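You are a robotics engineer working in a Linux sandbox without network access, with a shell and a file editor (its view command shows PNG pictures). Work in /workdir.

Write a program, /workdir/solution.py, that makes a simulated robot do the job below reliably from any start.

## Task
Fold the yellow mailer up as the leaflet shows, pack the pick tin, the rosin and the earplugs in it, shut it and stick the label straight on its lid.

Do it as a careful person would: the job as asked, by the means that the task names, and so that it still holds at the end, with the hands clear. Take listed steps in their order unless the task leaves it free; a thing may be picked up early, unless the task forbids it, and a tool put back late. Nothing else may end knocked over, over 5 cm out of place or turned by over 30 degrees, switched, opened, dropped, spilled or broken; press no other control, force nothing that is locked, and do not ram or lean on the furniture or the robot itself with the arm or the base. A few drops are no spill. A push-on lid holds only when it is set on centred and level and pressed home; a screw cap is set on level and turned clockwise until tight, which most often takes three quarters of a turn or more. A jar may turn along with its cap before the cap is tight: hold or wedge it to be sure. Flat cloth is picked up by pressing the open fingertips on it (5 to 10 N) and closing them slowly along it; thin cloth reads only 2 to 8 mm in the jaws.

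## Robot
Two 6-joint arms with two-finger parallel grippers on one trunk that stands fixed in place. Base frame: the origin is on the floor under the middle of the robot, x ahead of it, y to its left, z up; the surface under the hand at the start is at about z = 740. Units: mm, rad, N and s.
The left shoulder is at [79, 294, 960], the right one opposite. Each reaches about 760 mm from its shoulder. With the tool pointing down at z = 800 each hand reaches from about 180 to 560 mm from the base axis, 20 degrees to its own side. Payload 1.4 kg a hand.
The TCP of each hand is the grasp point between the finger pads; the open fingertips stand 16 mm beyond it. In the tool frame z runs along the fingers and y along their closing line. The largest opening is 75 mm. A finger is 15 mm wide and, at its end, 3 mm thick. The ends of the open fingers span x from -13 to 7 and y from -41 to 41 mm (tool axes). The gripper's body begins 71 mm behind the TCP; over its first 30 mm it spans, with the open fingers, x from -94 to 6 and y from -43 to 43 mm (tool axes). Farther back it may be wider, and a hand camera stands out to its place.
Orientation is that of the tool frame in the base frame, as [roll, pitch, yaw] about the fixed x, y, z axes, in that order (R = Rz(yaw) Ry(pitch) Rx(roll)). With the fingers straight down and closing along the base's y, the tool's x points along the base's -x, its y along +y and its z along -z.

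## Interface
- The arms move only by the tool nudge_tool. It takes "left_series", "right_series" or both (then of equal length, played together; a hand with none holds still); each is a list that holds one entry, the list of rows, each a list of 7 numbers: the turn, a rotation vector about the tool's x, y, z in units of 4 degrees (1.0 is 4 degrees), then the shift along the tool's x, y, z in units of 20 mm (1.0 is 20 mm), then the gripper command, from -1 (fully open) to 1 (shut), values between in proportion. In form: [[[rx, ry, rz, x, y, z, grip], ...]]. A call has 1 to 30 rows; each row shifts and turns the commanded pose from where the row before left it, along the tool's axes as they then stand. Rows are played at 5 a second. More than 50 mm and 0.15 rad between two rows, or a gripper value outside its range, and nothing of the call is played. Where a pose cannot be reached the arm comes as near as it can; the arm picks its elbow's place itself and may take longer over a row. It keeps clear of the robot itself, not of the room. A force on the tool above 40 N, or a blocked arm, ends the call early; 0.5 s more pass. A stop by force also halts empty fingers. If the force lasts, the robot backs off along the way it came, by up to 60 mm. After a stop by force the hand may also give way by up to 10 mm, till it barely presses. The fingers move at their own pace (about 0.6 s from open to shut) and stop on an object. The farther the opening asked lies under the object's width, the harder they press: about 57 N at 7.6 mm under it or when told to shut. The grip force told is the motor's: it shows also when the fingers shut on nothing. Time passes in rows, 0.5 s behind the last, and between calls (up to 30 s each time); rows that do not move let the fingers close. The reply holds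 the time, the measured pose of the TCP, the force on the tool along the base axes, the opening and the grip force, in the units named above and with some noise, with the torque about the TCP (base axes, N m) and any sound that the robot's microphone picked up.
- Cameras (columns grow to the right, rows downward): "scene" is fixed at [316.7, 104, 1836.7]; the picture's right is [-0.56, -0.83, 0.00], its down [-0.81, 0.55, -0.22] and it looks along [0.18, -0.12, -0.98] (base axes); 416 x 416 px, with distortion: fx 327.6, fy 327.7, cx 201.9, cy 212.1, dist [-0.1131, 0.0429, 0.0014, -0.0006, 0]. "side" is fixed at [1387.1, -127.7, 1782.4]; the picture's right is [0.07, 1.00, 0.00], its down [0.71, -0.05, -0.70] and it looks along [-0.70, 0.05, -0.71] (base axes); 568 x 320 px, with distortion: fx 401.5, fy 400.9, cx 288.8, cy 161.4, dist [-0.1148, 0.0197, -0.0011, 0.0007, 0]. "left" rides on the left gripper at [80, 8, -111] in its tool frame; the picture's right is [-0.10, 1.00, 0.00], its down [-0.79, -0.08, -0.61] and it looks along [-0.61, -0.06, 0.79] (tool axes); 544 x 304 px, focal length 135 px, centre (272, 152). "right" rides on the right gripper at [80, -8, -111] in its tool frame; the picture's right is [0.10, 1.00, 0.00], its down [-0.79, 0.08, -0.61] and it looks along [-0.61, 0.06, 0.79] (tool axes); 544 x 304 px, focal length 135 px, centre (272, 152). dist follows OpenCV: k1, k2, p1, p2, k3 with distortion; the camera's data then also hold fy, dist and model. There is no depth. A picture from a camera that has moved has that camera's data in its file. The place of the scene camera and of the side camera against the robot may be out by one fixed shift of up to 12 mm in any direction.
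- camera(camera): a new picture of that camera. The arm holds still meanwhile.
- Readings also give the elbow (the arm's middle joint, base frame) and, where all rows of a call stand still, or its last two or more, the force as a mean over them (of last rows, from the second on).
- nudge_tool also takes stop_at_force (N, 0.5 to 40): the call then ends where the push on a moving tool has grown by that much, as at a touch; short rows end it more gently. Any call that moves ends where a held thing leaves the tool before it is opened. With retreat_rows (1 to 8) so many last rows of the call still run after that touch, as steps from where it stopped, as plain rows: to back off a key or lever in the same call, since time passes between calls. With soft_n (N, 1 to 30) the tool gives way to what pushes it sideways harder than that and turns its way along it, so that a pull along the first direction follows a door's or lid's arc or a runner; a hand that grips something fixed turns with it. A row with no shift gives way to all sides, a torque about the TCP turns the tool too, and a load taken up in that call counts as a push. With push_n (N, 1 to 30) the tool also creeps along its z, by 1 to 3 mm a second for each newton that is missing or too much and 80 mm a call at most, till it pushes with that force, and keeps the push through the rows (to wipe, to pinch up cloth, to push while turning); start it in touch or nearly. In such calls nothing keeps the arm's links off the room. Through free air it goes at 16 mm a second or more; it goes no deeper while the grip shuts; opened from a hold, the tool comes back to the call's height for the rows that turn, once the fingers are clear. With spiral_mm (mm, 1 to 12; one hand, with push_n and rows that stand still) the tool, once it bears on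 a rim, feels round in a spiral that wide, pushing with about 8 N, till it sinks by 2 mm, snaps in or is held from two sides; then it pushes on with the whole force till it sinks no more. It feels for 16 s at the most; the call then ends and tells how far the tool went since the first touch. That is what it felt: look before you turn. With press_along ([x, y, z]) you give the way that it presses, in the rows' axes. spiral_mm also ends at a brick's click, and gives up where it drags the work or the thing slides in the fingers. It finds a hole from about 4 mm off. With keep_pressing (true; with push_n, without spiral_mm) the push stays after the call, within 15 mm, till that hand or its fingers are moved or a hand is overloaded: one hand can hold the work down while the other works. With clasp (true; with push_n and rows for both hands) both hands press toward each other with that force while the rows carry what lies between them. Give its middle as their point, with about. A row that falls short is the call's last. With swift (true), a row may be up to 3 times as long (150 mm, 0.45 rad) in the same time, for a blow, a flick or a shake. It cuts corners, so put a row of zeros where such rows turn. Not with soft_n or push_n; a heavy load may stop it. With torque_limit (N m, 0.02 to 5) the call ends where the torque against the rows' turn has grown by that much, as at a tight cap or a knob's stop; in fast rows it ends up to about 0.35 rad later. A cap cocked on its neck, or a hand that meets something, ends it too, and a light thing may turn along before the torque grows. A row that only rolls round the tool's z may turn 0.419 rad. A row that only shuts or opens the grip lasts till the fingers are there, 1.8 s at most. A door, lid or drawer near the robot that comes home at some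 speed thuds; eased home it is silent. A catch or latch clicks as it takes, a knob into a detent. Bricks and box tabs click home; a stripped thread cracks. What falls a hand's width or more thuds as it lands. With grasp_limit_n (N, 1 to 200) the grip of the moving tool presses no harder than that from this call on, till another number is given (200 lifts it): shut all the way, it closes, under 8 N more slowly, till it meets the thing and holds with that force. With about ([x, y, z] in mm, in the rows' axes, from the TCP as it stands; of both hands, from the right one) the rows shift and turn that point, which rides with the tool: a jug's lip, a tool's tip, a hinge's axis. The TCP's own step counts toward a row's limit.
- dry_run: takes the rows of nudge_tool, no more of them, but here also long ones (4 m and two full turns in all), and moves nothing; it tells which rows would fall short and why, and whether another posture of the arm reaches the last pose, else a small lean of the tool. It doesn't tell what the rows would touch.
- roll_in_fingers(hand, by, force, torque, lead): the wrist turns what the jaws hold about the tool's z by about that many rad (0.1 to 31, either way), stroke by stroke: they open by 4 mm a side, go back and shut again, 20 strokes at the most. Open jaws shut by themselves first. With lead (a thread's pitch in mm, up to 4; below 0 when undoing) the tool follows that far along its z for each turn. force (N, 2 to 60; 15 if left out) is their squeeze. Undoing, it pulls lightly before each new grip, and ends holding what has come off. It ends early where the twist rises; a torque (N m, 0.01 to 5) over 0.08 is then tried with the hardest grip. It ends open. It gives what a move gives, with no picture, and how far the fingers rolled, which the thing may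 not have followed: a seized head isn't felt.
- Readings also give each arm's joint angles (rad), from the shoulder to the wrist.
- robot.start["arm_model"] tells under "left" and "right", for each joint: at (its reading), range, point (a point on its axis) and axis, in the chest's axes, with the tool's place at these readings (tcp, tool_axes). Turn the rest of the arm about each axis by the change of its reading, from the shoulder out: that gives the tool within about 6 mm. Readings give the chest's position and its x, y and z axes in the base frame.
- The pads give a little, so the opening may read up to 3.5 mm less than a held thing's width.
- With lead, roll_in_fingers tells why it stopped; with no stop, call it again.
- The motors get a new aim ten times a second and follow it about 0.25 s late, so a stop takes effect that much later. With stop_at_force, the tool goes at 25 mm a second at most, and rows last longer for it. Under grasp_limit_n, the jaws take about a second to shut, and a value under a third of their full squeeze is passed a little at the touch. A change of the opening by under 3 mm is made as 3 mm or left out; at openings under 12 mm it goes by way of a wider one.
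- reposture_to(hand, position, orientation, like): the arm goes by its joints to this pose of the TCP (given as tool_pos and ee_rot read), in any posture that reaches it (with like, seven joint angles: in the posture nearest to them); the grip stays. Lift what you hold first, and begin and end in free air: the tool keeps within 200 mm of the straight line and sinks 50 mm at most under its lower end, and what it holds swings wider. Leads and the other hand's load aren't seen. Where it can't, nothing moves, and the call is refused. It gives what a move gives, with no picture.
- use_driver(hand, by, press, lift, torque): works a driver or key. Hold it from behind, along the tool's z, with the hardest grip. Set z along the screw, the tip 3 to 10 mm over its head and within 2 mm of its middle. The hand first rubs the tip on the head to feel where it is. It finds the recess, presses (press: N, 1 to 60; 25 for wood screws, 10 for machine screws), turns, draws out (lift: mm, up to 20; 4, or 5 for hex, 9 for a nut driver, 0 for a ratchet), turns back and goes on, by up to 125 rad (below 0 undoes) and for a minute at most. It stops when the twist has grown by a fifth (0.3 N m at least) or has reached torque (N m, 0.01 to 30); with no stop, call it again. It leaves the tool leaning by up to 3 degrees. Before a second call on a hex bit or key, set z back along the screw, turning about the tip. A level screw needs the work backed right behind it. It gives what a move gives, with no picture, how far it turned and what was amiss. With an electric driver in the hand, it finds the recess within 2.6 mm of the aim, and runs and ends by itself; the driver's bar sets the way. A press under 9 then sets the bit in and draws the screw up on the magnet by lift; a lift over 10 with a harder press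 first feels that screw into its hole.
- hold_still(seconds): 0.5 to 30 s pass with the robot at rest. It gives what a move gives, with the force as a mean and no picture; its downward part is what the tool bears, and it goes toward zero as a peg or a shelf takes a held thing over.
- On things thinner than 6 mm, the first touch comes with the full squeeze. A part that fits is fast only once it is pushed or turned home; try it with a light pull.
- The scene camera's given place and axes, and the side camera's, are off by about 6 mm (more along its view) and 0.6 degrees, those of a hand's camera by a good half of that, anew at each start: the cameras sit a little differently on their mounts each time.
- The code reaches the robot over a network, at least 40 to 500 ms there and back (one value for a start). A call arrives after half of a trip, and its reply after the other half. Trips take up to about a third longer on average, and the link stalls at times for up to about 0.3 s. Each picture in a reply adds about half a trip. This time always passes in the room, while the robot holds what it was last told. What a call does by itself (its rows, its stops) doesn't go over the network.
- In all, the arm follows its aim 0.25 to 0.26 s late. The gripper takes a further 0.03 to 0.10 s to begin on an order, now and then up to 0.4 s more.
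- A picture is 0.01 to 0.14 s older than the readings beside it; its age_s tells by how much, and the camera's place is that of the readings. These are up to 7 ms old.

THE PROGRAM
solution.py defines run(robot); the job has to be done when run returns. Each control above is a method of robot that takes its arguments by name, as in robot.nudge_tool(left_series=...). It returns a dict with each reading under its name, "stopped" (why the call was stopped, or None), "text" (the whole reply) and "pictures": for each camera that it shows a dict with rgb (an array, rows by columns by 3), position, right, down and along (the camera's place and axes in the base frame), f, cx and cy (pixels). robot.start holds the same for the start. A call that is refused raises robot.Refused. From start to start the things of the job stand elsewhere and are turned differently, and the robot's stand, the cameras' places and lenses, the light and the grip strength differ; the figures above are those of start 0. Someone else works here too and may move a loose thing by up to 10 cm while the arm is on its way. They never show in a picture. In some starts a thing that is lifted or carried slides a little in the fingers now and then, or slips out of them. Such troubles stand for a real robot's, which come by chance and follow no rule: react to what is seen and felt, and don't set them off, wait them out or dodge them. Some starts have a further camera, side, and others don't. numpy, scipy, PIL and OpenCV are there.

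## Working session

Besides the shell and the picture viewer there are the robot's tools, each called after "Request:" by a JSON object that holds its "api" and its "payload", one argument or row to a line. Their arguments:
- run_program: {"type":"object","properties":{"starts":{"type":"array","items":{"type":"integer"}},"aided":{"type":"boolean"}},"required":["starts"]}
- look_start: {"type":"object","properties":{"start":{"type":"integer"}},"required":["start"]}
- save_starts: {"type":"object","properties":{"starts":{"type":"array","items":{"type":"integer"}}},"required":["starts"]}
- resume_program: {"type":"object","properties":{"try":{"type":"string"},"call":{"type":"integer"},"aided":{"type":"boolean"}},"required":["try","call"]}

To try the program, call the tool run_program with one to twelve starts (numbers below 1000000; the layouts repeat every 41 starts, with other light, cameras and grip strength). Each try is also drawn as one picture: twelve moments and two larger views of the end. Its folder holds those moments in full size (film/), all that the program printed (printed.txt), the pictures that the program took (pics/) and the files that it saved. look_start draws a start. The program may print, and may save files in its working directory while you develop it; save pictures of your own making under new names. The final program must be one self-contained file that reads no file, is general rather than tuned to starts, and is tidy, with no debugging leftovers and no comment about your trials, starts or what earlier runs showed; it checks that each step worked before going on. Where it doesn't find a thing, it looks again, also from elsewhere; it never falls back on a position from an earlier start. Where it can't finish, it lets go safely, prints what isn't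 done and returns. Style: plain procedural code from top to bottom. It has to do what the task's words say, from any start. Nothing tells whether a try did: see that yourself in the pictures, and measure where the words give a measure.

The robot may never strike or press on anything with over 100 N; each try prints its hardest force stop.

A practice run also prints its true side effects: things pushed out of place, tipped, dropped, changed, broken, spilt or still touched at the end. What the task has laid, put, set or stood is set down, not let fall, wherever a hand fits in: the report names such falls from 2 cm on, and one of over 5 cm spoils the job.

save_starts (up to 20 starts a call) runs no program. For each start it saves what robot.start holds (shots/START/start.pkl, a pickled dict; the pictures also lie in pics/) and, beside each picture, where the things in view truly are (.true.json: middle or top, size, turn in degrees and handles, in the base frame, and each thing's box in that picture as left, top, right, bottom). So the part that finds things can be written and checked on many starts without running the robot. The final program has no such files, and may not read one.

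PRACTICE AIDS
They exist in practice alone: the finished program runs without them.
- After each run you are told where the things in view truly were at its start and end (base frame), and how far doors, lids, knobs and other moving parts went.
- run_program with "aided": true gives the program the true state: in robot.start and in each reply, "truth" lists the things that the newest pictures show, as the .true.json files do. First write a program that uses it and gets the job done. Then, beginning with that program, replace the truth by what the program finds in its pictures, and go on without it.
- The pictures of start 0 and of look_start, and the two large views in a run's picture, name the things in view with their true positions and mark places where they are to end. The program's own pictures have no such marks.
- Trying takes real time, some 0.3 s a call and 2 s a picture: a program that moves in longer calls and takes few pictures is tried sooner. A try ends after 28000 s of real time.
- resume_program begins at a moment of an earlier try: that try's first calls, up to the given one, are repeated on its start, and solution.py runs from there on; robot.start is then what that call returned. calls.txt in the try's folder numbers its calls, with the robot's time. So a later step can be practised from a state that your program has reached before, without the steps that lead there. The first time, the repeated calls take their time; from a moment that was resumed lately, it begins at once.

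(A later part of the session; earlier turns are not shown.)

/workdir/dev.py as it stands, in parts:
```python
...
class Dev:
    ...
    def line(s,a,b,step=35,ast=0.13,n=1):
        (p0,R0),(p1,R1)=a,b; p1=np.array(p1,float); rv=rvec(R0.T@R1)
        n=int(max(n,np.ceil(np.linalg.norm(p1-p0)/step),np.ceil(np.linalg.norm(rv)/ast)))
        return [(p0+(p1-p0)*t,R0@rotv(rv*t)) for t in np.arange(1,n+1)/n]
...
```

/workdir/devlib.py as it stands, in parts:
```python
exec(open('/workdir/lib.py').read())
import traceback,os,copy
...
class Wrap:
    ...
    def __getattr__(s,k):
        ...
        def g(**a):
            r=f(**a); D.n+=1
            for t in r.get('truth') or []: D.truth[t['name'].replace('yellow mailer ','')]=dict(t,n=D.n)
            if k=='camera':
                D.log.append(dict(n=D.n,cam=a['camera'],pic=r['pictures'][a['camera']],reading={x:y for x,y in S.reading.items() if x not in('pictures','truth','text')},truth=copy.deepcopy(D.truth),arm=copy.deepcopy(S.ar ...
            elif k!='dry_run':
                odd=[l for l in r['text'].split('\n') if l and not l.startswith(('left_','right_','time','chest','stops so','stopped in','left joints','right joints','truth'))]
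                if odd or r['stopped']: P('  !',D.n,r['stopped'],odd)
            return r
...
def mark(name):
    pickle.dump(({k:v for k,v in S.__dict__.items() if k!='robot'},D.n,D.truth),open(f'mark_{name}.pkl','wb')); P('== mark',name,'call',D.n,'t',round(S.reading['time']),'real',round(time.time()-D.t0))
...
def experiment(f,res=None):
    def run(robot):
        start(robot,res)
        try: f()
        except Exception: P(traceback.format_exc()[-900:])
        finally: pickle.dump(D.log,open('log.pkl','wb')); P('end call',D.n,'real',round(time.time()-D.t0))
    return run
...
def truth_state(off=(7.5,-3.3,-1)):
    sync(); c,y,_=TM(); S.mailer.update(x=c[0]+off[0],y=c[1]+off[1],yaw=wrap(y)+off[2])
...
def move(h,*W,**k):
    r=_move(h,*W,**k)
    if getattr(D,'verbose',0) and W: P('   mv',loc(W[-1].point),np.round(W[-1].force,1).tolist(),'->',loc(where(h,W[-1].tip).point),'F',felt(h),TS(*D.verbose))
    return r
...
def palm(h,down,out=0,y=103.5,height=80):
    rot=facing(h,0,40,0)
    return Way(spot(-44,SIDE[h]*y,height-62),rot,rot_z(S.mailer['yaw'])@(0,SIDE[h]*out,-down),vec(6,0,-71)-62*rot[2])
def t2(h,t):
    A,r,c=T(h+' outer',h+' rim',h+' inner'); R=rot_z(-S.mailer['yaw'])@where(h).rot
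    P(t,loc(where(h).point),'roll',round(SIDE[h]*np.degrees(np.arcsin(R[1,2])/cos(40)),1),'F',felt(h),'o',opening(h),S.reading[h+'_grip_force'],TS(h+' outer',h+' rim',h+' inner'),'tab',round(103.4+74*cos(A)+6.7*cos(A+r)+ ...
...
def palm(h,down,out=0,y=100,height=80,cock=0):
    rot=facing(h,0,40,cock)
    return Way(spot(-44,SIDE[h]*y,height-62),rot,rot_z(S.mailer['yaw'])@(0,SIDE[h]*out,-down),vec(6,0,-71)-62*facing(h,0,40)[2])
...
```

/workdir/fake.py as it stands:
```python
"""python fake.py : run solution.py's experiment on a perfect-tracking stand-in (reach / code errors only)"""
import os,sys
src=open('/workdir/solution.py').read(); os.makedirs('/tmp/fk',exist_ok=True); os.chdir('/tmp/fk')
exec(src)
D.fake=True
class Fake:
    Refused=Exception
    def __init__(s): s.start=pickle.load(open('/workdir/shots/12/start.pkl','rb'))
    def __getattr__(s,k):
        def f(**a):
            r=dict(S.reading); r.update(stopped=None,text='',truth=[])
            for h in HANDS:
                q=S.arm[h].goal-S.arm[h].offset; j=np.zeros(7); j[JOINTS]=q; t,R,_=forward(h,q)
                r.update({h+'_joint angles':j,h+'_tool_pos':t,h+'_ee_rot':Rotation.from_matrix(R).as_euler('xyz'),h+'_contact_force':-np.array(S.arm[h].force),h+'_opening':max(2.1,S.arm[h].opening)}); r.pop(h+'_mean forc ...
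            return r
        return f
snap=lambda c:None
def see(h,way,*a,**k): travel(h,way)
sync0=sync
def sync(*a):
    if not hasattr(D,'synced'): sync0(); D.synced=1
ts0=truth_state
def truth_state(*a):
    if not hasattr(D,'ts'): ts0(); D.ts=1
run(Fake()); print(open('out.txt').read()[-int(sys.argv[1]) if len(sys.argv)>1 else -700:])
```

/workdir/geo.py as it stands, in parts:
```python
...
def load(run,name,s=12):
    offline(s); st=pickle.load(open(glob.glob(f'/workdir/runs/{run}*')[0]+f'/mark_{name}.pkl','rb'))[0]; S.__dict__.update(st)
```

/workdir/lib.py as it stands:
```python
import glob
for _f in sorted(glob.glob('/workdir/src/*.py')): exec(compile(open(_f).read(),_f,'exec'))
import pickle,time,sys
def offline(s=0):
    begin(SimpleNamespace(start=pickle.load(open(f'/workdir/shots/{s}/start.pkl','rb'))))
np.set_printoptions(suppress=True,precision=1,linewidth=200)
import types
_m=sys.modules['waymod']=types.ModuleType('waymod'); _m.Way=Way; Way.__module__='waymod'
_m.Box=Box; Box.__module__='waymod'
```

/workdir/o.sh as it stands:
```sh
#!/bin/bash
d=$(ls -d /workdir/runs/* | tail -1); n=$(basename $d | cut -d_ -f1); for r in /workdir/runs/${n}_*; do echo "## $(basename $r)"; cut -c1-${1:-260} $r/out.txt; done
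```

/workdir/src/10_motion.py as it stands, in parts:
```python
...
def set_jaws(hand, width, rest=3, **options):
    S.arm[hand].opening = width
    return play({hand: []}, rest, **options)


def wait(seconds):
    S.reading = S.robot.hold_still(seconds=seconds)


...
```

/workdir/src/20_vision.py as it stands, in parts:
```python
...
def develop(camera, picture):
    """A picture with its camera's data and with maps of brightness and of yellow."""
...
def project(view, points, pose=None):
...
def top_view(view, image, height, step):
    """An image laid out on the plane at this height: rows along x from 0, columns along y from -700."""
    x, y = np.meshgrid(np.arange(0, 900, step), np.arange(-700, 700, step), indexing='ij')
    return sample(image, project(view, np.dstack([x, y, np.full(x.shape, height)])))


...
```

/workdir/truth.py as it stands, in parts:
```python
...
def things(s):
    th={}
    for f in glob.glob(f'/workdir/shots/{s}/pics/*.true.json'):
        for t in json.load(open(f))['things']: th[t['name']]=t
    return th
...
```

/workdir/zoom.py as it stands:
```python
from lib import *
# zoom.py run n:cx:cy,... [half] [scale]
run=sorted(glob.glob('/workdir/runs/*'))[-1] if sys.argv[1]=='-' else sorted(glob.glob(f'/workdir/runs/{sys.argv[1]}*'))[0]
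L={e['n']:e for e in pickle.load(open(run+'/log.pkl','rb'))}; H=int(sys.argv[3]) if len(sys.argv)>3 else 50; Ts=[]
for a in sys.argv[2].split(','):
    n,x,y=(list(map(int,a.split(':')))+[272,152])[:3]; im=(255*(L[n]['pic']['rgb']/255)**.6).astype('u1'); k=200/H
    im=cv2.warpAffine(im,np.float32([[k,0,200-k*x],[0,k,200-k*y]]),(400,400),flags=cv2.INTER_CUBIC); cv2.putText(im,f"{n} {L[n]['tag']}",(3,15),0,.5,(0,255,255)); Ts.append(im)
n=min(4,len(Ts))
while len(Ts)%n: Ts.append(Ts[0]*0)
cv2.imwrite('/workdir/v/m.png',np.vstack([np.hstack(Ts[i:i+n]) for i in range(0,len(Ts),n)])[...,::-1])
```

```bash
cd /workdir && cat > solution.py <<'E'
exec(open('/workdir/devlib.py').read())
def latch(h):
    c0=S.clicks
    move(h,palm(h,0,0,100,84),palm(h,8),jaws=24,step=5,rest=2); set_jaws(h,0,rest=3); t2(h,'hard')
    move(h,palm(h,16),jaws=14,step=4,rest=1)
    move(h,palm(h,26),jaws=70,step=4,rest=3); t2(h,'wide')
    move(h,*[palm(h,26,0,100+c*1.1,cock=c) for c in range(3,19,3)],step=4,rest=2); t2(h,f'cock')
    wait(10); t2(h,'held')
    move(h,palm(h,4,0,100+20,cock=18),palm(h,4),step=4,rest=2); t2(h,'light'); mark('creased'+h)
    set_jaws(h,14); t2(h,14)
    for c in (4,6,8,10,12):
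        move(h,palm(h,3,0,100+c*.3,cock=c),step=4,rest=2); t2(h,f'c{c}')
        move(h,palm(h,25,0,100+c*.3,cock=c),step=4,rest=2); t2(h,f'  d')
        if S.clicks>c0: break
def exp():
    h='left'; snap('side'); truth_state(); latch(h)
run=experiment(exp,('055','rolledleft'))
E
python fake.py 100
```

```text
 18.7] roll 12.0 F [-0.0, -0.0, 25.0] o 14 3.5 90.3? 26.1? 128.0? tab 67.6 13.9
end call 324 real 0
```

Request:
{"api": "resume_program", "payload": {
  "try": "055_start12",
  "call": 306,
  "aided": true
}}

```text
start 12: the program ran to its end; ended at 710 s after 20 calls; force stops 0; side effects: merch mailer is still touched; merch mailer left side is still touched; merch mailer left inner is still touched; merch mailer left roll is still touched; picture: runs/078_start12/film.png
truly, at the start (base frame, mm): yellow mailer middle [334.0, 1.0, 741.0], turned -89.0 degrees; pick tin middle [260.0, 361.0, 748.0], turned -108.0 degrees; yellow mailer inside top [338.0, 1.0, 743.0], turned -89.0 degrees; rosin middle [469.0, 374.0, 748.0], turned -80.0 degrees; earplugs middle [374.0, 350.0, 748.0], turned -97.0 degrees; label middle [342.0, -362.0, 815.0], turned -102.0 degrees; yellow mailer left inner wall middle [330.0, 221.0, 741.0], turned to 0.0 degrees (shut 90.0, open 0.0); yellow mailer left wall top middle [330.0, 181.0, 741.0], turned to 0.0 degrees (shut 90.0, open 0.0); yellow mailer front wall middle [238.0, -1.0, 741.0], turned to 0.0 degrees (shut 90.0, open 0.0); yellow mailer right front ear middle [241.0, -128.0, 741.0], turned to -0.0 degrees (shut 90.0, open 0.0); yellow mailer left outer wall middle [331.0, 141.0, 741.0], turned to -0.0 degrees (shut 90.0, open 0.0); yellow mailer right outer wall middle [336.0, -140.0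, 741.0], turned to -0.0 degrees (shut 90.0, open 0.0); yellow mailer left back ear middle [426.0, 129.0, 741.0], turned to 0.0 degrees (shut 90.0, open 0.0); yellow mailer right wall top middle [337.0, -180.0, 741.0], turned to 0.0 degrees (shut 90.0, open 0.0); yellow mailer back wall middle [430.0, 2.0, 741.0], turned to -0.0 degrees (shut 90.0, open 0.0); yellow mailer left front ear middle [237.0, 125.0, 741.0], turned to -0.0 degrees (shut 90.0, open 0.0)
truly, at the end (base frame, mm): yellow mailer middle [411.0, 1.0, 741.0], turned -93.0 degrees; pick tin middle [260.0, 361.0, 748.0], turned -108.0 degrees; yellow mailer inside top [415.0, 0.0, 743.0], turned -93.0 degrees; rosin middle [469.0, 374.0, 748.0], turned -80.0 degrees; earplugs middle [374.0, 350.0, 748.0], turned -97.0 degrees; label middle [340.0, -365.0, 815.0], turned -100.0 degrees; yellow mailer left outer wall middle [417.0, 103.0, 779.0], turned to 90.3 degrees (shut 90.0, open 0.0); yellow mailer left inner wall middle [417.0, 97.0, 780.0], turned to 98.4 degrees (shut 90.0, open 0.0); yellow mailer left back ear middle [453.0, 98.0, 780.0], turned to 90.1 degrees (shut 90.0, open 0.0); yellow mailer left wall top middle [417.0, 100.0, 816.0], turned to 81.9 degrees (shut 90.0, open 0.0); yellow mailer left front ear middle [381.0, 102.0, 779.0], turned to 90.0 degrees (shut 90.0, open 0.0); yellow mailer right front ear middle [370.0, -97.0, 779.0], turned to 90.0 degrees (shut 90.0, open 0.0); yellow mailer front wall middle [349.0, 4.0, 778.0], turned to 85.0 degrees (shut 90.0, open 0.0); yellow mailer right back ear middle [442.0, -103.0, 780.0], turned to 85.8 degrees (shut 90.0, open 0.0); yellow mailer back wall middle [474.0, -3.0, 778.0], turned to 84.0 degrees (shut 90.0, open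 0.0); yellow mailer right outer wall middle [403.0, -140.0, 742.0], turned to 0.0 degrees (shut 90.0, open 0.0)
truly, parts that move: yellow mailer left inner wall turns from 90 (shut) to 0 (open) degrees: 0 at the start, 0 to 128 on the way, 98.4 at the end; yellow mailer left wall top turns from 90 (shut) to 0 (open) degrees: 0 at the start, 0 to 81.9 on the way, 81.9 at the end; yellow mailer front wall turns from 90 (shut) to 0 (open) degrees: 0 at the start, 0 to 85 on the way, 85 at the end; yellow mailer right front ear turns from 90 (shut) to 0 (open) degrees: -0 at the start, -0 to 90 on the way, 90 at the end; yellow mailer left outer wall turns from 90 (shut) to 0 (open) degrees: -0 at the start, -0 to 90.4 on the way, 90.3 at the end; yellow mailer right outer wall turns from 90 (shut) to 0 (open) degrees: -0 at the start, -0 to -0 on the way, 0 at the end; yellow mailer left back ear turns from 90 (shut) to 0 (open) degrees: 0 at the start, 0 to 90.7 on the way, 90.1 at the end; yellow mailer right wall top turns from 90 (shut) to 0 (open) degrees: 0 at the start, 0 to 0 on the way, 0 at the end
```

```bash
cd /workdir && ./o.sh
```

```text
## 078_start12
  ! 308 stopped in row 4 (left hand): the held thing left the tool; the commanded pose is now the measured one []
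hard [22.8, 101.0, 23.2] roll -0.2 F [2.3, -1.8, 7.5] o 8.2 57.2 90.4 55.7 123.7 tab 97.1 4.2
wide [16.6, 82.1, 18.7] roll -4.4 F [-1.3, -6.0, 24.7] o 69.4 0.0 85.5 50.7 76.1 tab 41.0 39.8
cock [18.2, 92.1, 17.0] roll 10.6 F [-1.0, -3.5, 23.8] o 70.4 2.7 87.5 46.1 94.1 tab 51.5 24.8
held [18.3, 91.4, 16.7] roll 10.5 F [-0.4, -3.8, 23.0] o 70.3 3.0 87.3 52.8 87.4 tab 51.1 24.4
light [22.8, 79.2, 27.2] roll -5.0 F [3.2, -5.5, 1.1] o 70.2 1.8 84.8 33.7 93.4 tab 43.2 41.5
== mark creasedleft call 315 t 686 real 52
  ! 316 stopped in row 3 (left hand): the held thing left the tool; the commanded pose is now the measured one []
14 [20.9, 98.8, 23.6] roll -0.8 F [2.3, -1.1, 3.3] o 15.3 0.8 90.2 53.9 119.6 tab 89.5 4.9
c4 [20.0, 99.0, 23.4] roll 3.1 F [-2.0, 2.5, 5.5] o 15.5 1.0 90.3 54.7 120.6 tab 91.8 4.6
  d [13.9, 102.0, 16.6] roll 3.8 F [-0.7, 1.7, 25.3] o 14.3 3.1 90.4 68.9 107.2 tab 92.0 3.0
  ! 320 stopped in row 8 (left hand): the held thing left the tool; the commanded pose is now the measured one []
c6 [20.0, 100.5, 22.1] roll 5.6 F [-0.3, 1.8, 4.4] o 14.1 1.1 90.3 66.2 112.4 tab 95.4 3.2
  d [14.4, 104.0, 16.7] roll 6.4 F [-1.1, 1.3, 26.1] o 14.2 1.7 90.3 68.7 110.1 tab 95.6 2.9
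c8 [19.5, 101.9, 22.0] roll 7.8 F [-1.4, 2.4, 4.9] o 14.3 2.4 90.3 68.5 111.4 tab 97.0 2.9
  d [14.8, 104.6, 17.2] roll 8.7 F [-0.6, 2.2, 25.2] o 14.5 3.9 90.3 77.5 102.8 tab 97.2 1.9
  ! 325 None ['heard: click, click']
c10 [19.7, 102.3, 20.8] roll 9.7 F [-2.0, 3.6, 3.8] o 15.0 6.7 90.3 79.7 100.5 tab 97.1 1.7
  d [15.2, 104.7, 15.2] roll 10.7 F [-2.7, 4.3, 25.9] o 15.5 10.0 90.3 81.8 98.5 tab 97.2 1.4
end call 326 real 96
```

```bash
cd /workdir
ls runs | cut -d_ -f1 | uniq -c | awk '$1>1'; for r in runs/016_*; do echo $r; ls -l --time-style=full-iso $r | awk '{print $7,$9}' | head -12; done; nproc; cat runs/016_*/out.txt | grep real
```

```text
      5 016
      2 022
runs/016_start18
 
00:00:00.000000000 calls.txt
11:31:44.042332255 film
00:00:00.000000000 film.png
11:31:38.294331980 log.pkl
11:31:38.282871363 out.txt
11:31:35.162272863 pics
11:29:43.945126336 printed.txt
11:29:43.656435866 solution.py
runs/016_start22
 
00:00:00.000000000 calls.txt
11:31:38.134331973 film
00:00:00.000000000 film.png
11:31:32.166331687 log.pkl
11:31:32.154331687 out.txt
11:31:29.544326221 pics
11:29:43.544643630 printed.txt
11:29:43.199877976 solution.py
runs/016_start33
 
00:00:00.000000000 calls.txt
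11:31:56.718332861 film
00:00:00.000000000 film.png
11:31:51.114332593 log.pkl
11:31:51.100285162 out.txt
11:31:47.356881354 pics
11:29:59.780795823 printed.txt
11:29:59.519580264 solution.py
runs/016_start5
 
00:00:00.000000000 calls.txt
11:31:34.926331819 film
00:00:00.000000000 film.png
11:31:29.146331543 log.pkl
11:31:29.100361510 out.txt
11:31:27.195078391 pics
11:29:44.048834731 printed.txt
11:29:43.769053944 solution.py
runs/016_start9
 
00:00:00.000000000 calls.txt
11:31:50.058332543 film
00:00:00.000000000 film.png
11:31:44.014332254 log.pkl
11:31:44.002332253 out.txt
11:31:40.729330508 pics
11:29:43.361537137 printed.txt
11:29:43.031979596 solution.py
2
```

```bash
cd /workdir && cat truth.py | head -30; python - <<'E'
import pickle,json,glob
t=pickle.load(open('v/things.pkl','rb')); print(type(t), list(t[0].keys()) if isinstance(t,(list,dict)) else '')
d=json.load(open(glob.glob('shots/3/pics/*scene.true.json')[0])); 
d=d if isinstance(d,list) else d.get('things',d)
print([x['name'] for x in d]); print([x for x in d if x['name'] in('label','rosin')])
E
python - <<'E'
exec(open('/workdir/lib.py').read())
ims=[]
for s in (0,3,7,12,18,22,26,33):
    offline(s); v=develop('scene',S.reading['pictures']['scene'])
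    im=np.dstack([top_view(v,v.rgb[...,c],TABLE,3) for c in range(3)]); im=np.nan_to_num(im)[::-1,::-1].astype(np.uint8).copy()
    for x in range(100,900,100): cv2.line(im,(0,int(300-x/3)),(6,int(300-x/3)),(255,0,0),1)
    cv2.putText(im,str(s),(10,20),0,.6,(255,0,0),2); ims.append(im)
cv2.imwrite('v/m.png',np.vstack([np.hstack(ims[i:i+2]) for i in range(0,8,2)])[...,::-1])
E
```

```text
import json,glob,pickle,numpy as np
def things(s):
    th={}
    for f in glob.glob(f'/workdir/shots/{s}/pics/*.true.json'):
        for t in json.load(open(f))['things']: th[t['name']]=t
    return th
def start(s): return pickle.load(open(f'/workdir/shots/{s}/start.pkl','rb'))
<class 'dict'> ['yellow mailer', 'pick tin', 'yellow mailer inside', 'rosin', 'earplugs', 'label', 'yellow mailer left inner wall', 'yellow mailer front wall', 'yellow mailer left wall top', 'yellow mailer right front ear', 'yellow mailer left outer wall', 'yellow mailer left front ear', 'yellow mailer right outer wall', 'yellow mailer left back ear', 'yellow mailer right wall top', 'yellow mailer right inner wall']
['yellow mailer', 'pick tin', 'yellow mailer inside', 'rosin', 'earplugs', 'label', 'yellow mailer right front ear', 'yellow mailer right outer wall', 'yellow mailer right wall top', 'yellow mailer right inner wall', 'yellow mailer front wall', 'yellow mailer right back ear', 'yellow mailer back wall', 'yellow mailer left front ear', 'yellow mailer right lid wing', 'yellow mailer left outer wall']
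[{'name': 'rosin', 'centre': [593.0, 224.0, 748.0], 'size': [72.0, 44.0, 16.0], 'yaw': 21.0, 'tilt': 0, 'foot_top_z': [740.0, 756.0], 'box': [143, 142, 155, 160]}, {'name': 'label', 'centre': [455.0, -516.0, 815.0], 'size': [64.0, 90.0, 0.0], 'yaw': -103.0, 'tilt': 0, 'foot_top_z': [814.0, 816.0], 'box': [300, 235, 327, 265]}]
```

View /workdir/v/m.png

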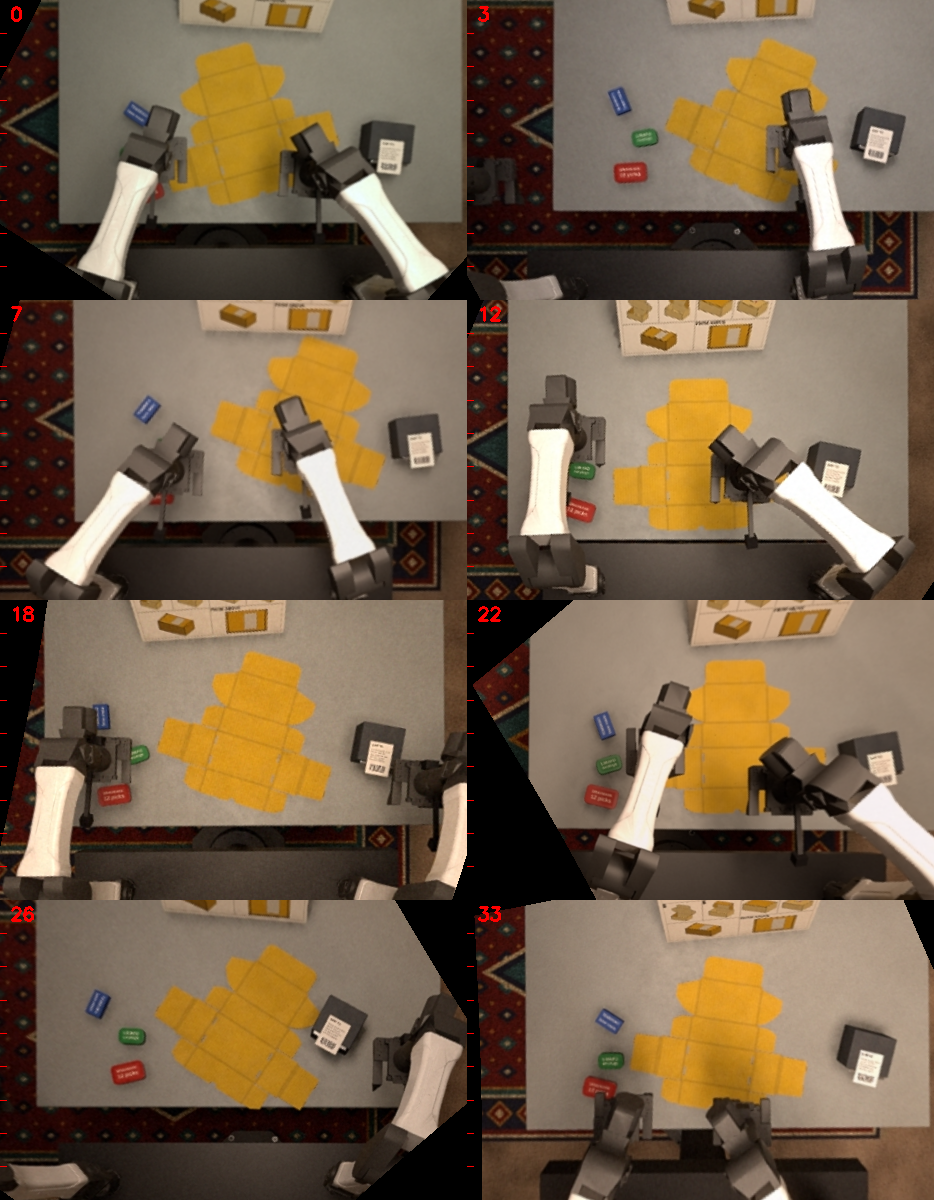

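```bash
cd /workdir && python - <<'E'
exec(open('/workdir/lib.py').read())
for r in ('040','042','043','060','061','070','071','074','075'):
    L=pickle.load(open(glob.glob(f'runs/{r}*')[0]+'/log.pkl','rb'))
    print(r,[(e['n'],e['cam'][0]+e['cam'][1]) for e in L if e['cam']!='side'], sum(e['cam']=='side' for e in L))
E
cat ov.py; cat mont.py
```

```text
040 [(154, 'le'), (160, 'le'), (163, 'le'), (165, 'le'), (167, 'le'), (169, 'le'), (171, 'le'), (174, 'le'), (176, 'le'), (178, 'le'), (180, 'le'), (182, 'le'), (184, 'le'), (189, 'ri'), (195, 'ri'), (198, 'ri'), (200, 'ri'), (202, 'ri'), (204, 'ri'), (206, 'ri'), (209, 'ri'), (211, 'ri'), (213, 'ri'), (215, 'ri'), (217, 'ri'), (219, 'ri')] 0
042 [(227, 'le'), (231, 'le'), (233, 'le'), (236, 'le')] 0
043 [(239, 'le'), (241, 'le'), (245, 'le'), (247, 'le'), (249, 'le'), (260, 'le'), (264, 'le'), (267, 'le'), (270, 'le'), (273, 'le'), (276, 'le'), (279, 'le'), (282, 'le'), (285, 'le')] 5
060 [(333, 'ri'), (348, 'ri'), (405, 'sc')] 19
061 [(404, 'sc')] 3
070 [] 16
071 [] 12
074 [(496, 'ri'), (500, 'ri'), (502, 'ri'), (509, 'le'), (511, 'le'), (513, 'le'), (515, 'le'), (516, 'ri'), (518, 'le'), (520, 'le'), (522, 'le'), (524, 'ri')] 3
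075 [(519, 'ri'), (521, 'ri'), (523, 'ri'), (525, 'ri'), (527, 'ri'), (529, 'ri'), (531, 'le'), (538, 'le'), (544, 'le'), (549, 'le')] 0
from lib import *
# ov.py run n,n,.. : overlay of the TRUE mailer (all edges) on logged pictures, 2x
exec(open('devlib.py').read().split("def mark")[1].split("\n",2)[2].split("def rep")[0].replace("D.truth","TR"))
run=sorted(glob.glob('/workdir/runs/*'))[-1] if sys.argv[1]=='-' else sorted(glob.glob(f'/workdir/runs/{sys.argv[1]}*'))[0]
L=pickle.load(open(run+'/log.pkl','rb')); Ts=[]
for e in [e for e in L if str(e['n']) in sys.argv[2].split(',')]:
    S.reading=e['reading']; S.arm=e['arm']; S.mailer=dict(e['mailer']); TR=e['truth']; sync(); c,y,_=TM(); S.mailer.update(x=c[0]+7.5,y=c[1]-3.3,yaw=wrap(y)-1)
    v=develop(e['cam'],e['pic']); im=cv2.resize((255*(e['pic']['rgb']/255)**.6).astype('u1'),None,fx=3,fy=3,interpolation=cv2.INTER_CUBIC)
    for n,p in PANELS.items():
        W=np.array([on_panel(n,*q) for q in p.outline])
        if ((W-v.place)@v.axes[:,2]>5).all(): cv2.polylines(im,[np.round(project(v,W)*3+1).astype(np.int32)],True,(0,0,255) if 'inner' in n else (255,0,0) if 'ear' in n else (0,160,0),1)
    if e['cam'] in HANDS:
        for s in (1,-1):
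            u=project(v,where(e['cam'],TIP+(5,s*opening(e['cam'])/2,0)).point)*3+1; cv2.circle(im,tuple(np.round(u).astype(int)),3,(0,255,255),-1)
    Ts.append(im[150:800,450:1150] if len(sys.argv)<4 else im)
cv2.imwrite('/workdir/v/m.png',np.hstack(Ts)[...,::-1])
from lib import *
# mont.py run|- sel [overlay]
run=sorted(glob.glob('/workdir/runs/*'))[-1] if len(sys.argv)<2 or sys.argv[1]=='-' else sorted(glob.glob(f'/workdir/runs/{sys.argv[1]}*'))[0]
L=pickle.load(open(run+'/log.pkl','rb')); a=sys.argv[2] if len(sys.argv)>2 else '-6:'
sel=eval('L['+a+']') if ':' in a else [e for e in L if str(e['n']) in a.split(',')]
Ts=[]
for e in sel:
    S.reading=e['reading']; S.arm=e['arm']; v=develop(e['cam'],e['pic']); im=(255*(e['pic']['rgb']/255)**.75).astype('u1').copy()
    if len(sys.argv)>3 and e['mailer']:
        for u in outline_in(v,e['mailer'])[2]: im[int(round(u[1])),int(round(u[0]))]=(0,0,255)
    if e['cam'] in('side','scene'):
        m=e['mailer'] or dict(x=380,y=0); u=project(v,vec(m['x']+20,m['y'],800)); k=2.2*400/v.focus[0]*np.linalg.norm(v.place-(380,0,800))/1200
        im=cv2.warpAffine(im,np.float32([[k,0,272-k*u[0]],[0,k,152-k*u[1]]]),(544,304),flags=cv2.INTER_CUBIC)
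    cv2.putText(im,f"{e['n']} {e['cam']} {e['tag']}",(3,15),0,.5,(0,255,255)); Ts.append(im)
n=3 if len(Ts)>4 else min(2,len(Ts))
while len(Ts)%n: Ts.append(Ts[0]*0)
cv2.imwrite('/workdir/v/m.png',np.vstack([np.hstack(Ts[i:i+n]) for i in range(0,len(Ts),n)])[...,::-1])
```

```bash
cd /workdir && for r in 032 039 060 070 071; do echo "#### $r"; tail -n +2 runs/${r}_start12/solution.py; done
```

```text
#### 032
def exp():
    h='left'; ks=('back','lid','tuck','left back ear','left wing')
    g=ear_grip({**S.mailer,'left back ear':42}); back=-unit(g.rot[:,2]*(1,1,0))
    swing(h,g._replace(point=g.point+35*back+35*UP),jaws=26); move(h,g._replace(point=g.point+38*back),step=15); move(h,g,step=6); settle(h); snap(h); rep(h,'at',g.point,ks=ks)
    set_jaws(h,0,rest=6); snap(h); rep(h,'shut',S.reading['left_grip_force'],ks=ks)
    let_go('right'); swing('right',home('right'))
    mark('pinch')
    m0=dict(S.mailer)
    def st(a0,a1,x=None):
        W=[]
        for a in np.linspace(a0,a1,int(abs(a1-a0)/4)+1)[1:]:
            S.mailer.update({'back':a,'left back ear':np.interp(a,(0,30,60,90,120,155),(42,38,27,8,-10,-17)),'x':np.interp(a,(60,140),(m0['x'],440))})
            W.append(ear_grip(S.mailer)._replace(force=-4*UP))
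        move(h,*W,step=10,rest=1); return W[-1]
    for a in range(0,150,26):
        w=st(a,a+26); snap('side'); rep(h,a+26,w.point,ks=ks); P('   ',TM(),np.array(S.reading['left_wrist_torque'])*10)
    snap(h); wait(12); snap('side'); rep(h,'held',ks=ks)
    w=st(156,90); snap('side'); rep(h,'back',ks=ks); P(TM())
    set_jaws(h,20,rest=3); move(h,w._replace(point=w.point-60*w.rot[:,2],force=vec(0,0,0)),step=15); snap(h); snap('side'); rep(h,'off',ks=ks); P(TM())
    mark('back')
run=experiment(exp,('031','ear'))
#### 039
def exp():
    h='right'; o='left'; ks=('front','back','right front ear','left front ear','right back ear')
    snap('side'); truth_state()
    hold(o,spot(-15,10,3),facing(o,-70,35),20,75); rep(o,'hold')
    LK=lambda:looking_at(spot(-60,-100,10),facing(h,-40,0,-20),220)
    see(h,LK(),('back',)); mark('held')
    R=facing(h,0,0,-10,0); tip=lowest_corner(R,-25)
    pry(h,'right front ear',-95,-155,R,tip,50,84); snap(h); rep(h,'pried',ks=ks); P(TM())
    see(h,LK(),('right front ear',))
    mark('ear')
    g=ear_grip('front',0); back=-g.rot[:,2]
    travel(h,g._replace(point=g.point+50*back),jaws=24); move(h,g._replace(point=g.point+38*back),step=6,rest=1); settle(h); snap(h); move(h,g,step=6,rest=1); snap(h); rep(h,'at',g.point,ks=ks)
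    set_jaws(h,0,rest=6); snap(h); rep(h,'shut',ks=ks)
    let_go(o); travel(o,home(o))
    mark('pinch')
    def st(a0,a1):
        W=[ear_grip('front',a)._replace(force=-3*UP) for a in np.linspace(a0,a1,int(abs(a1-a0)/4)+1)[1:]]
        assert move(h,*W,step=10,rest=1); return W[-1]
    for a0,a1 in ((0,30),(30,60),(60,90),(90,120),(120,146)):
        w=st(a0,a1); snap(h); rep(h,a1,w.point,ks=ks); P('   ',TM(),np.array(S.reading[h+'_wrist_torque'])*10)
    wait(12); snap('side'); rep(h,'held',ks=ks)
    w=st(146,90); snap(h); rep(h,'back',ks=ks); P(TM())
    set_jaws(h,20,rest=3); move(h,w._replace(point=w.point-45*w.rot[:,2],force=vec(0,0,0)),step=15); snap(h); snap('side'); rep(h,'off',ks=ks); P(TM())
    mark('front')
run=experiment(exp,('032','back'))
#### 060
def exp():
    h='left'; o='right'; truth_state()
    brace(h,rot_z(S.mailer['yaw'])@vec(0,-4.5,-21))
    travel(o,Way(spot(-5,-265,60),facing(o,0,0,-10)),50); snap(o); D.verbose=('right inner','right rim','right outer')
    pry(o,o+' inner',-10,SIDE[o]*257,112,28); D.verbose=0; snap(o); tell(o,'pried',side_keys(o)); sync(); assume(right_inner=50); mark('pried')
    if S.mailer['right inner']<30: return
    brace(h,vec(0,0,-18))
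    lift_side(o); assume(right_outer=48,right_inner=50); mark('lifted')
    if S.mailer['right outer']<25: return
    roll_side(o); mark('right')
    unlatch(o); let_go(h,rise=100); travel(h,home(h)); travel(o,home(o)); tell(o,'done',CREASES); snap('scene'); mark('box')
run=experiment(exp,('057','held'))
#### 070
def exp():
    snap('side'); truth_state()
    pinch_tuck('right'); g=tuck_grip('right',0,0,-1); move('right',g,g._replace(point=g.point-(45,0,0)),step=6,rest=2); tell('right','drag',LK); truth_state(); assume(x=377); move('right',tuck_grip('right',0,0,4),rest=1)
    wing('left'); off_tuck('right'); snap('side'); truth_state(); mark('wing1')
    travel('right',home('right'))
    pinch_tuck('left'); wing('right'); travel('right',home('right')); mark('wing2')
    h='left'
    for A in (np.arange(0,50,8),np.linspace(56,96,6)):
        move(h,*[tuck_grip(h,-a*.17,a,4) for a in A],step=10,rest=2); tell(h,A[-1],LK)
    wait(10)
    move(h,*[tuck_grip(h,-a*.12,a,2) for a in np.linspace(90,54,6)],step=10); S.mailer.update(lid=-6,tuck=54); off_tuck(h); tell(h,'off',LK); truth_state(); mark('bent')
run=experiment(exp,('061','box'))
#### 071
def exp():
    snap('side'); truth_state(); h='left'; t0=S.mailer['tuck']; P(t0)
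    travel(h,astride_lid(h,0,t0,0,70,0,out=25),70); move(h,astride_lid(h,0,t0,0,70,0),step=6,rest=1); tell(h,'at',LK)
    for A in (np.linspace(t0,80,6),np.linspace(86,120,6)):
        move(h,*[astride_lid(h,(a-t0)*.14,a,0,70) for a in A],step=10,rest=2); tell(h,A[-1],LK)
    move(h,*[astride_lid(h,10,120,0,j) for j in (60,50,42,36)],rest=2); tell(h,'V',LK); mark('V')
    for A in (np.linspace(14,40,7),np.linspace(44,64,6)):
        move(h,*[astride_lid(h,a,120,(a-10)*.55,36) for a in A],step=10,rest=2); tell(h,A[-1],LK)
    mark('in')
    move(h,*[far_on_lid(h,64,30-(j-36)*.3,j,2) for j in (36,46,56,66,74)],step=10,rest=2); tell(h,'open',LK)
    move(h,*[far_on_lid(h,a,15,74,3) for a in np.arange(68,91,4)],step=10,rest=2); tell(h,'down',LK)
    move(h,far_on_lid(h,90,15,74,12),step=10,rest=2); tell(h,'press',LK)
    move(h,far_on_lid(h,90,15,74,0),far_on_lid(h,30,15,74,0),step=15); tell(h,'off',LK); wait(10); tell(h,'off',LK)
    truth_state(); travel(h,home(h)); mark('shut')
run=experiment(exp,('070','bent'))
```

```bash
cd /workdir && for r in 074 075; do echo "#### $r"; tail -n +2 runs/${r}_start12/solution.py; cut -c1-200 runs/${r}_start12/out.txt; done; for r in 039 071; do echo "## $r";  cut -c1-160 runs/${r}_start12/out.txt; done
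```

```text
#### 074
def exp():
    snap('side'); truth_lid(); h='right'
    slide(380,-35,27,{k:(0,SIDE[k]*75,74) for k in HANDS}); travel('left',looking_at(spot(0,-20,90),tool(-70,45,0,0),240),75,rest=1); snap('side'); P(truth_lid()); assume(x=380,y=-35,yaw=27)
    mid=vec(341,-368.3,815); R=rot_z(-11); rot=R@tool(0,40,0,90)
    def lift(a,jaws=34): return Way(mid+R@(-15-30*cos(a),0,30*sin(a)),rot,tip=vec(0,-jaws/2,-2),jaws=jaws)
    g=lift(-14); travel(h,backed_off(g,45),34); move(h,g,step=8,rest=1); settle(h); shot(h,'at')
    move(h,*[lift(a) for a in range(-8,51,6)],step=4,rest=1); settle(h); shot(h,'raised'); rep(h,'raised',TL())
    move(h,*[lift(50,j) for j in (28,22,16,10,5,0)],rest=4); rep(h,'shut',TL()); shot(h,'shut')
    g=lift(50,0); move(h,*[g._replace(point=g.point+R@(a,0,u)) for a,u in ((2,12),(10,30),(22,50),(24,90))],step=4,rest=1); rep(h,'up',TL(),D.truth['label feeder']['centre']); mark('peeled')
    def lay(ext,H,jaws=0,tilt=40,f=0): return Way(spot(45-ext,-20,75+H),rot_z(S.mailer['yaw'])@tool(0,tilt,0,90),-f*UP,vec(0,-jaws/2,28),jaws)
    travel(h,lay(35,90)); move(h,lay(35,56),step=8,rest=1); settle(h)
    for e,H in ((35,46),(52,27),(57,12),(60,1)):
        move(h,lay(e,H),step=4,rest=2); shot('left',f'H{H}'); rep(h,H,label_on_lid())
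    mark('laid'); shot(h,'laid')
    move(h,*[lay(60,1,j) for j in (8,16,24)],rest=2); shot('left','open'); rep(h,'open',label_on_lid())
    for b in (12,45):
        move(h,backed_off(lay(60,1,24),b),step=4,rest=2); shot('left',f'back{b}'); rep(h,b,label_on_lid())
    wait(3); shot(h,'end'); shot('side'); rep(h,'end',label_on_lid()); mark('off')
run=experiment(exp,('071','shut'))
[381.2, -22.8, 21.7]
raised ([345.0, -366.0, 827.0], -10, 0, [64.0, 90.0, 0.0], [815.0, 839.0], '') [328.2, -366.7, 835.0] F [0.3, 1.2, -1.3] o 34.0 
shut ([346.0, -366.0, 827.0], -11, 0, [64.0, 90.0, 0.0], [815.0, 838.0], '') [315.2, -363.4, 826.1] F [-0.2, 0.1, 1.4] o 0.2 
up ([357.0, -370.0, 893.0], -11, 54, [64.0, 90.0, 0.0], [857.0, 929.0], '') [377.0, -372.0, 777.0] [340.5, -368.9, 916.4] F [0.1, -0.7, -0.8] o 0.2 
== mark peeled call 503 t 1061 real 67
46 ([22.1, -19.8, 32.0], np.float64(-0.7), 41, [817.0, 877.0], '', [381.2, -22.8, 21.7]) [392.7, -45.2, 867.0] F [0.1, 0.2, 1.4] o 0.2 
27 ([10.6, -21.6, 23.0], np.float64(-0.7), 25, [817.0, 858.0], '', [381.2, -22.8, 21.7]) [377.5, -52.9, 848.0] F [0.5, -0.3, 1.1] o 0.2 
12 ([7.4, -21.5, 15.0], np.float64(-0.7), 5, [817.0, 843.0], '', [381.2, -22.8, 21.7]) [373.2, -54.0, 833.5] F [0.5, -0.2, 1.0] o 0.2 
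1 ([7.6, -21.9, 11.0], np.float64(-0.2), 2, [814.0, 837.0], '', [382.0, -22.3, 21.2]) [373.1, -53.8, 827.8] F [0.5, -0.9, 2.4] o 0.2 
== mark laid call 515 t 1078 real 114
open ([5.4, -22.1, 9.0], np.float64(-1.2), 2, [815.0, 834.0], '', [382.0, -20.3, 21.2]) [379.5, -51.8, 831.0] F [-1.8, -1.1, -0.2] o 23.6 
12 ([15.4, -22.2, 15.0], np.float64(0.1), 2, [815.0, 845.0], '', [364.7, -33.2, 13.9]) [370.0, -57.1, 840.9] F [1.4, 0.4, -1.5] o 23.6 
45 ([15.9, -22.1, 19.0], np.float64(-0.2), 12, [833.0, 875.0], '', [348.1, -43.5, 11.2]) [351.6, -63.4, 865.9] F [1.9, 0.9, -0.9] o 23.6 
end ([15.2, -21.0, 21.0], np.float64(-1.1), 10, [832.0, 874.0], '', [348.1, -44.3, 11.1]) [350.9, -64.4, 864.8] F [1.5, 0.4, -1.0] o 23.6 
== mark off call 525 t 1090 real 151
end call 525 real 151
#### 075
def exp():
    h='right'
    def lay(ext,H,jaws=0,tilt=40,f=0): return Way(spot(45-ext,-20,75+H),rot_z(S.mailer['yaw'])@tool(0,tilt,0,90),-f*UP,vec(0,-jaws/2,28),jaws)
    hold('left',spot(28,-8,75),facing('left',-75,42),12); rep('left','hold',label_on_lid()); shot('right')
    move(h,*[lay(60,1,j) for j in (8,16,24)],rest=2); shot('right','open'); rep(h,'open',label_on_lid())
    g=lay(60,1,24)
    for b,u in ((10,-2),(20,-3),(35,-3),(60,0)):
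        move(h,g._replace(point=g.point+rot_z(S.mailer['yaw'])@(-b,0,u)),step=4,rest=2); shot('right',f'back{b}'); rep(h,b,label_on_lid())
    wait(2); shot('left','end'); rep(h,'end',label_on_lid()); mark('off')
    travel(h,home(h)); let_go('left')
    for x in (0,-30):
        hold('left',spot(x,-20,75),facing('left',-75,30),10); shot('left',str(x)); let_go('left'); rep('left',x,label_on_lid())
    travel('left',looking_at(spot(0,-20,76),tool(-60,0,0,0),200),75,rest=1); wait(5); shot('left','last'); P(label_on_lid(),D.truth['label']); mark('done')
run=experiment(exp,('074','laid'))
hold ([7.6, -21.9, 11.0], np.float64(-0.2), 2, [814.0, 837.0], '', [382.0, -22.3, 21.2]) [411.7, -20.2, 817.1] F [-3.0, 4.3, 19.1] o 0.0 
open ([5.8, -21.2, 9.0], np.float64(-1.2), 2, [814.0, 834.0], '', [382.0, -23.3, 21.2]) [379.6, -52.7, 831.1] F [-1.3, -0.3, -0.3] o 24.0 
10 ([3.5, -21.4, 6.0], np.float64(-1.2), 2, [814.0, 828.0], '', [382.0, -23.3, 21.2]) [370.4, -57.5, 832.6] F [1.5, 0.9, -0.7] o 24.0 
20 ([2.6, -21.1, 1.0], np.float64(-1.2), 2, [814.0, 817.0], '', [382.0, -23.3, 21.2]) [360.7, -59.9, 830.9] F [1.9, 0.6, -0.6] o 24.0 
35 ([2.6, -21.1, 1.0], np.float64(-1.2), 2, [814.0, 817.0], '', [382.0, -23.3, 21.2]) [347.6, -65.6, 829.6] F [1.7, 0.5, -0.8] o 24.0 
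60 ([2.6, -21.1, 1.0], np.float64(-1.2), 2, [814.0, 817.0], '', [382.0, -23.3, 21.2]) [324.8, -73.3, 834.4] F [1.9, 0.7, -1.3] o 24.0 
end ([2.6, -21.1, 1.0], np.float64(-1.2), 2, [814.0, 817.0], '', [382.0, -23.3, 21.2]) [324.5, -73.5, 834.1] F [1.4, 0.7, -0.6] o 24.0 
== mark off call 531 t 1098 real 156
0 ([2.6, -21.1, 1.0], np.float64(-1.2), 2, [814.0, 817.0], '', [382.0, -23.3, 21.2]) [386.9, -38.2, 851.4] F [1.4, -0.4, -1.8] o 0.0 
-30 ([2.6, -21.1, 0.0], np.float64(-1.2), 2, [813.0, 817.0], '', [382.0, -23.3, 21.2]) [358.8, -49.6, 848.3] F [-1.8, 1.2, -1.0] o 0.0 
([2.6, -21.1, 0.0], np.float64(-1.2), 2, [813.0, 817.0], '', [382.0, -23.3, 21.2]) {'name': 'label', 'centre': [392.0, -42.0, 815.0], 'size': [64.0, 90.0, 0.0], 'yaw': -70.0, 'tilt': 2, 'foot_top_z': 
== mark done call 549 t 1132 real 204
end call 549 real 204
## 039
hold [374.3, 4.3, 739.8] F [-3.3, 3.8, 24.8] o 74.9 []
see  x:397.0(399.5)~0.3 y:-6.9(-7.3)~0.2 yaw:19.9(20.0)~0.1 back:83.0(83.9)~0.3
== mark held call 101 t 204 real 23
pried [348.3, -155.9, 820.1] F [1.1, 0.4, -0.2] o 50.0 [1.2, 83.9, 44.0, 1.1, -7.3]
([392.0, -4.0, 741.0], 21.0, 0)
see  x:398.0(399.5)~0.3 y:-7.2(-7.3)~0.2 yaw:19.6(20.0)~0.1 right front ear:39.9(44.0)~1.7
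== mark ear call 112 t 224 real 63
at [332.4, -159.5, 759.5] [328.1, -160.0, 757.4] F [1.9, -0.7, -0.7] o 24.0 [1.2, 83.9, 44.0, 1.1, -7.3]
shut [328.2, -160.3, 757.1] F [0.5, -1.7, 1.1] o 2.1 [0.9, 83.9, 39.6, 1.1, -7.3]
== mark pinch call 124 t 247 real 110
30 [347.4, -155.1, 783.1] [350.1, -156.9, 780.6] F [-2.2, 0.1, 2.3] o 2.1 [27.5, 82.1, 36.7, 1.1, -7.3]
    ([398.0, -3.0, 742.0], 22.0, 0) [2.0, -2.7, -0.1]
60 [370.1, -149.0, 795.3] [373.4, -150.2, 795.5] F [-2.8, -0.8, 5.5] o 2.1 [57.4, 81.9, 28.4, 1.1, -7.3]
    ([399.0, -2.0, 742.0], 22.0, 0) [1.4, -3.0, -0.4]
90 [388.1, -146.4, 795.5] [392.7, -146.1, 798.3] F [1.5, -0.2, 3.6] o 2.1 [86.3, 81.8, 5.2, 1.1, -7.3]
    ([401.0, 0.0, 743.0], 21.0, 1) [1.2, -1.9, 0.5]
120 [403.8, -139.7, 792.4] [408.9, -138.5, 795.0] F [3.4, -0.6, 1.9] o 2.1 [115.9, 81.8, -18.8, 1.1, -7.3]
    ([400.0, -2.0, 745.0], 21.0, 2) [0.9, -1.5, 0.7]
146 [420.8, -132.4, 781.1] [427.0, -130.2, 787.1] F [-1.1, -0.5, 3.4] o 2.1 [140.5, 81.1, -22.2, 1.1, -7.3]
    ([404.0, -2.0, 743.0], 18.0, 2) [3.1, -2.0, 0.0]
held [427.9, -131.2, 783.4] F [-1.2, -0.1, 3.6] o 2.1 [142.5, 81.1, -23.1, 1.1, -7.3]
back [390.5, -145.4, 797.5] F [-2.4, 1.0, 4.9] o 2.1 [89.7, 80.7, 8.5, 1.1, -7.3]
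([405.0, -3.0, 745.0], 17.0, 2)
off [404.0, -182.0, 815.6] F [-4.1, 1.3, 0.4] o 20.1 [84.8, 80.4, 5.1, 1.1, -7.3]
([405.0, -2.0, 741.0], 16.0, 0)
== mark front call 142 t 280 real 192
end call 142 real 192
## 071
46.5
at [66.7, 0.6, 221.6] [440.8, -9.8, 961.6] F [2.6, -1.0, 1.3] o 70.0 1.4 48.3 92.8 85.1 89.9 89.5?
       ([367.0, 1.0, 741.0], -6.0, 0)
80.0 [48.6, 4.7, 195.0] [423.4, -3.5, 935.0] F [3.2, -0.9, 3.3] o 70.0 13.2 64.9 92.8 85.1 91.0 89.5
       ([367.0, 2.0, 741.0], -6.0, 0)
120.0 [31.8, 1.0, 163.8] [406.2, -5.2, 903.8] F [-0.5, -0.0, 3.7] o 70.1 7.9 110.7 92.8 85.1 91.0 89.5
       ([367.0, 2.0, 741.0], -6.0, 0)
V [24.5, 4.8, 160.0] [399.4, -0.5, 900.0] F [3.0, -0.9, 2.0] o 36.2 9.3 128.3 92.8 85.1 91.0 89.5
       ([363.0, 7.0, 741.0], -6.0, 0)
== mark V call 466 t 982 real 266
  ! 467 stopped in row 6 (left hand): the held thing left the tool; the commanded pose is now the measured one []
40.0 [-7.2, 3.5, 146.4] [367.8, 2.1, 886.4] F [2.1, 0.7, 5.5] o 36.3 25.9 128.7 92.8 86.3 91.0 89.5
       ([357.0, 7.0, 741.0], -6.0, 0)
64.0 [-31.6, 0.6, 100.4] [343.2, 2.2, 840.4] F [0.2, -0.4, 4.6] o 36.5 63.5 128.9 92.8 88.8 91.0 89.5
       ([360.0, 4.0, 741.0], -6.0, 0)
== mark in call 471 t 989 real 279
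open [-46.8, 4.7, 104.9] [328.7, 8.0, 844.9] F [0.4, -0.5, 0.2] o 74.5 55.2 107.0 92.8 88.6 91.0 89.1
       ([353.0, 8.0, 741.0], -5.0, 0)
down [-64.3, 7.2, 68.2] [311.6, 12.7, 808.2] F [-0.1, 0.2, 3.8] o 74.5 91.3 88.4 92.8 89.2 91.0 89.3
       ([351.0, 9.0, 741.0], -5.0, 0)
press [-65.1, 10.1, 64.9] [311.1, 15.7, 804.9] F [-1.3, 1.3, 14.4] o 74.6 91.3 88.4 92.8 89.2 91.0 89.3
       ([351.0, 9.0, 741.0], -5.0, 0)
off [-16.8, 3.3, 139.1] [358.2, 3.0, 879.1] F [-1.0, -1.0, -1.6] o 74.4 91.3 88.4 92.8 89.2 91.0 89.3
       ([351.0, 9.0, 741.0], -5.0, 0)
off [-16.0, 3.8, 139.4] [359.1, 3.4, 879.4] F [-0.3, -0.4, -1.2] o 74.4 91.3 88.4 92.8 89.2 91.0 89.3
       ([351.0, 9.0, 741.0], -5.0, 0)
== mark shut call 482 t 1014 real 311
end call 482 real 311
```

```bash
cd /workdir && python - <<'E'
exec(open('/workdir/lib.py').read())
TH=pickle.load(open('v/things.pkl','rb'))
tiles={k:[] for k in ('pick tin','rosin','earplugs','label')}; col={k:[] for k in tiles}
for s in range(40):
    offline(s)
    for k in tiles:
        t=TH[s].get(k); h='right' if k=='label' else 'left'
        if not t: continue
        v=develop(h,S.reading['pictures'][h]); c=vec(*t['centre']); u=project(v,c)
        if (c-v.place)@v.axes[:,2]<50 or not(30<u[0]<514 and 30<u[1]<274): continue
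        tile=cv2.getRectSubPix(v.rgb,(72,72),tuple(map(float,u))).astype('u1'); tiles[k].append(cv2.resize(tile,None,fx=1.5,fy=1.5,interpolation=cv2.INTER_CUBIC))
rows=[]
for k,T in tiles.items():
    print(k,len(T)); T=(T+[T[0]*0]*24)[:24]; rows+=[np.hstack(T[:12]),np.hstack(T[12:24])]
cv2.imwrite('v/m.png',np.vstack(rows)[...,::-1])
E
```

```text
pick tin 39
rosin 40
earplugs 40
label 40
```

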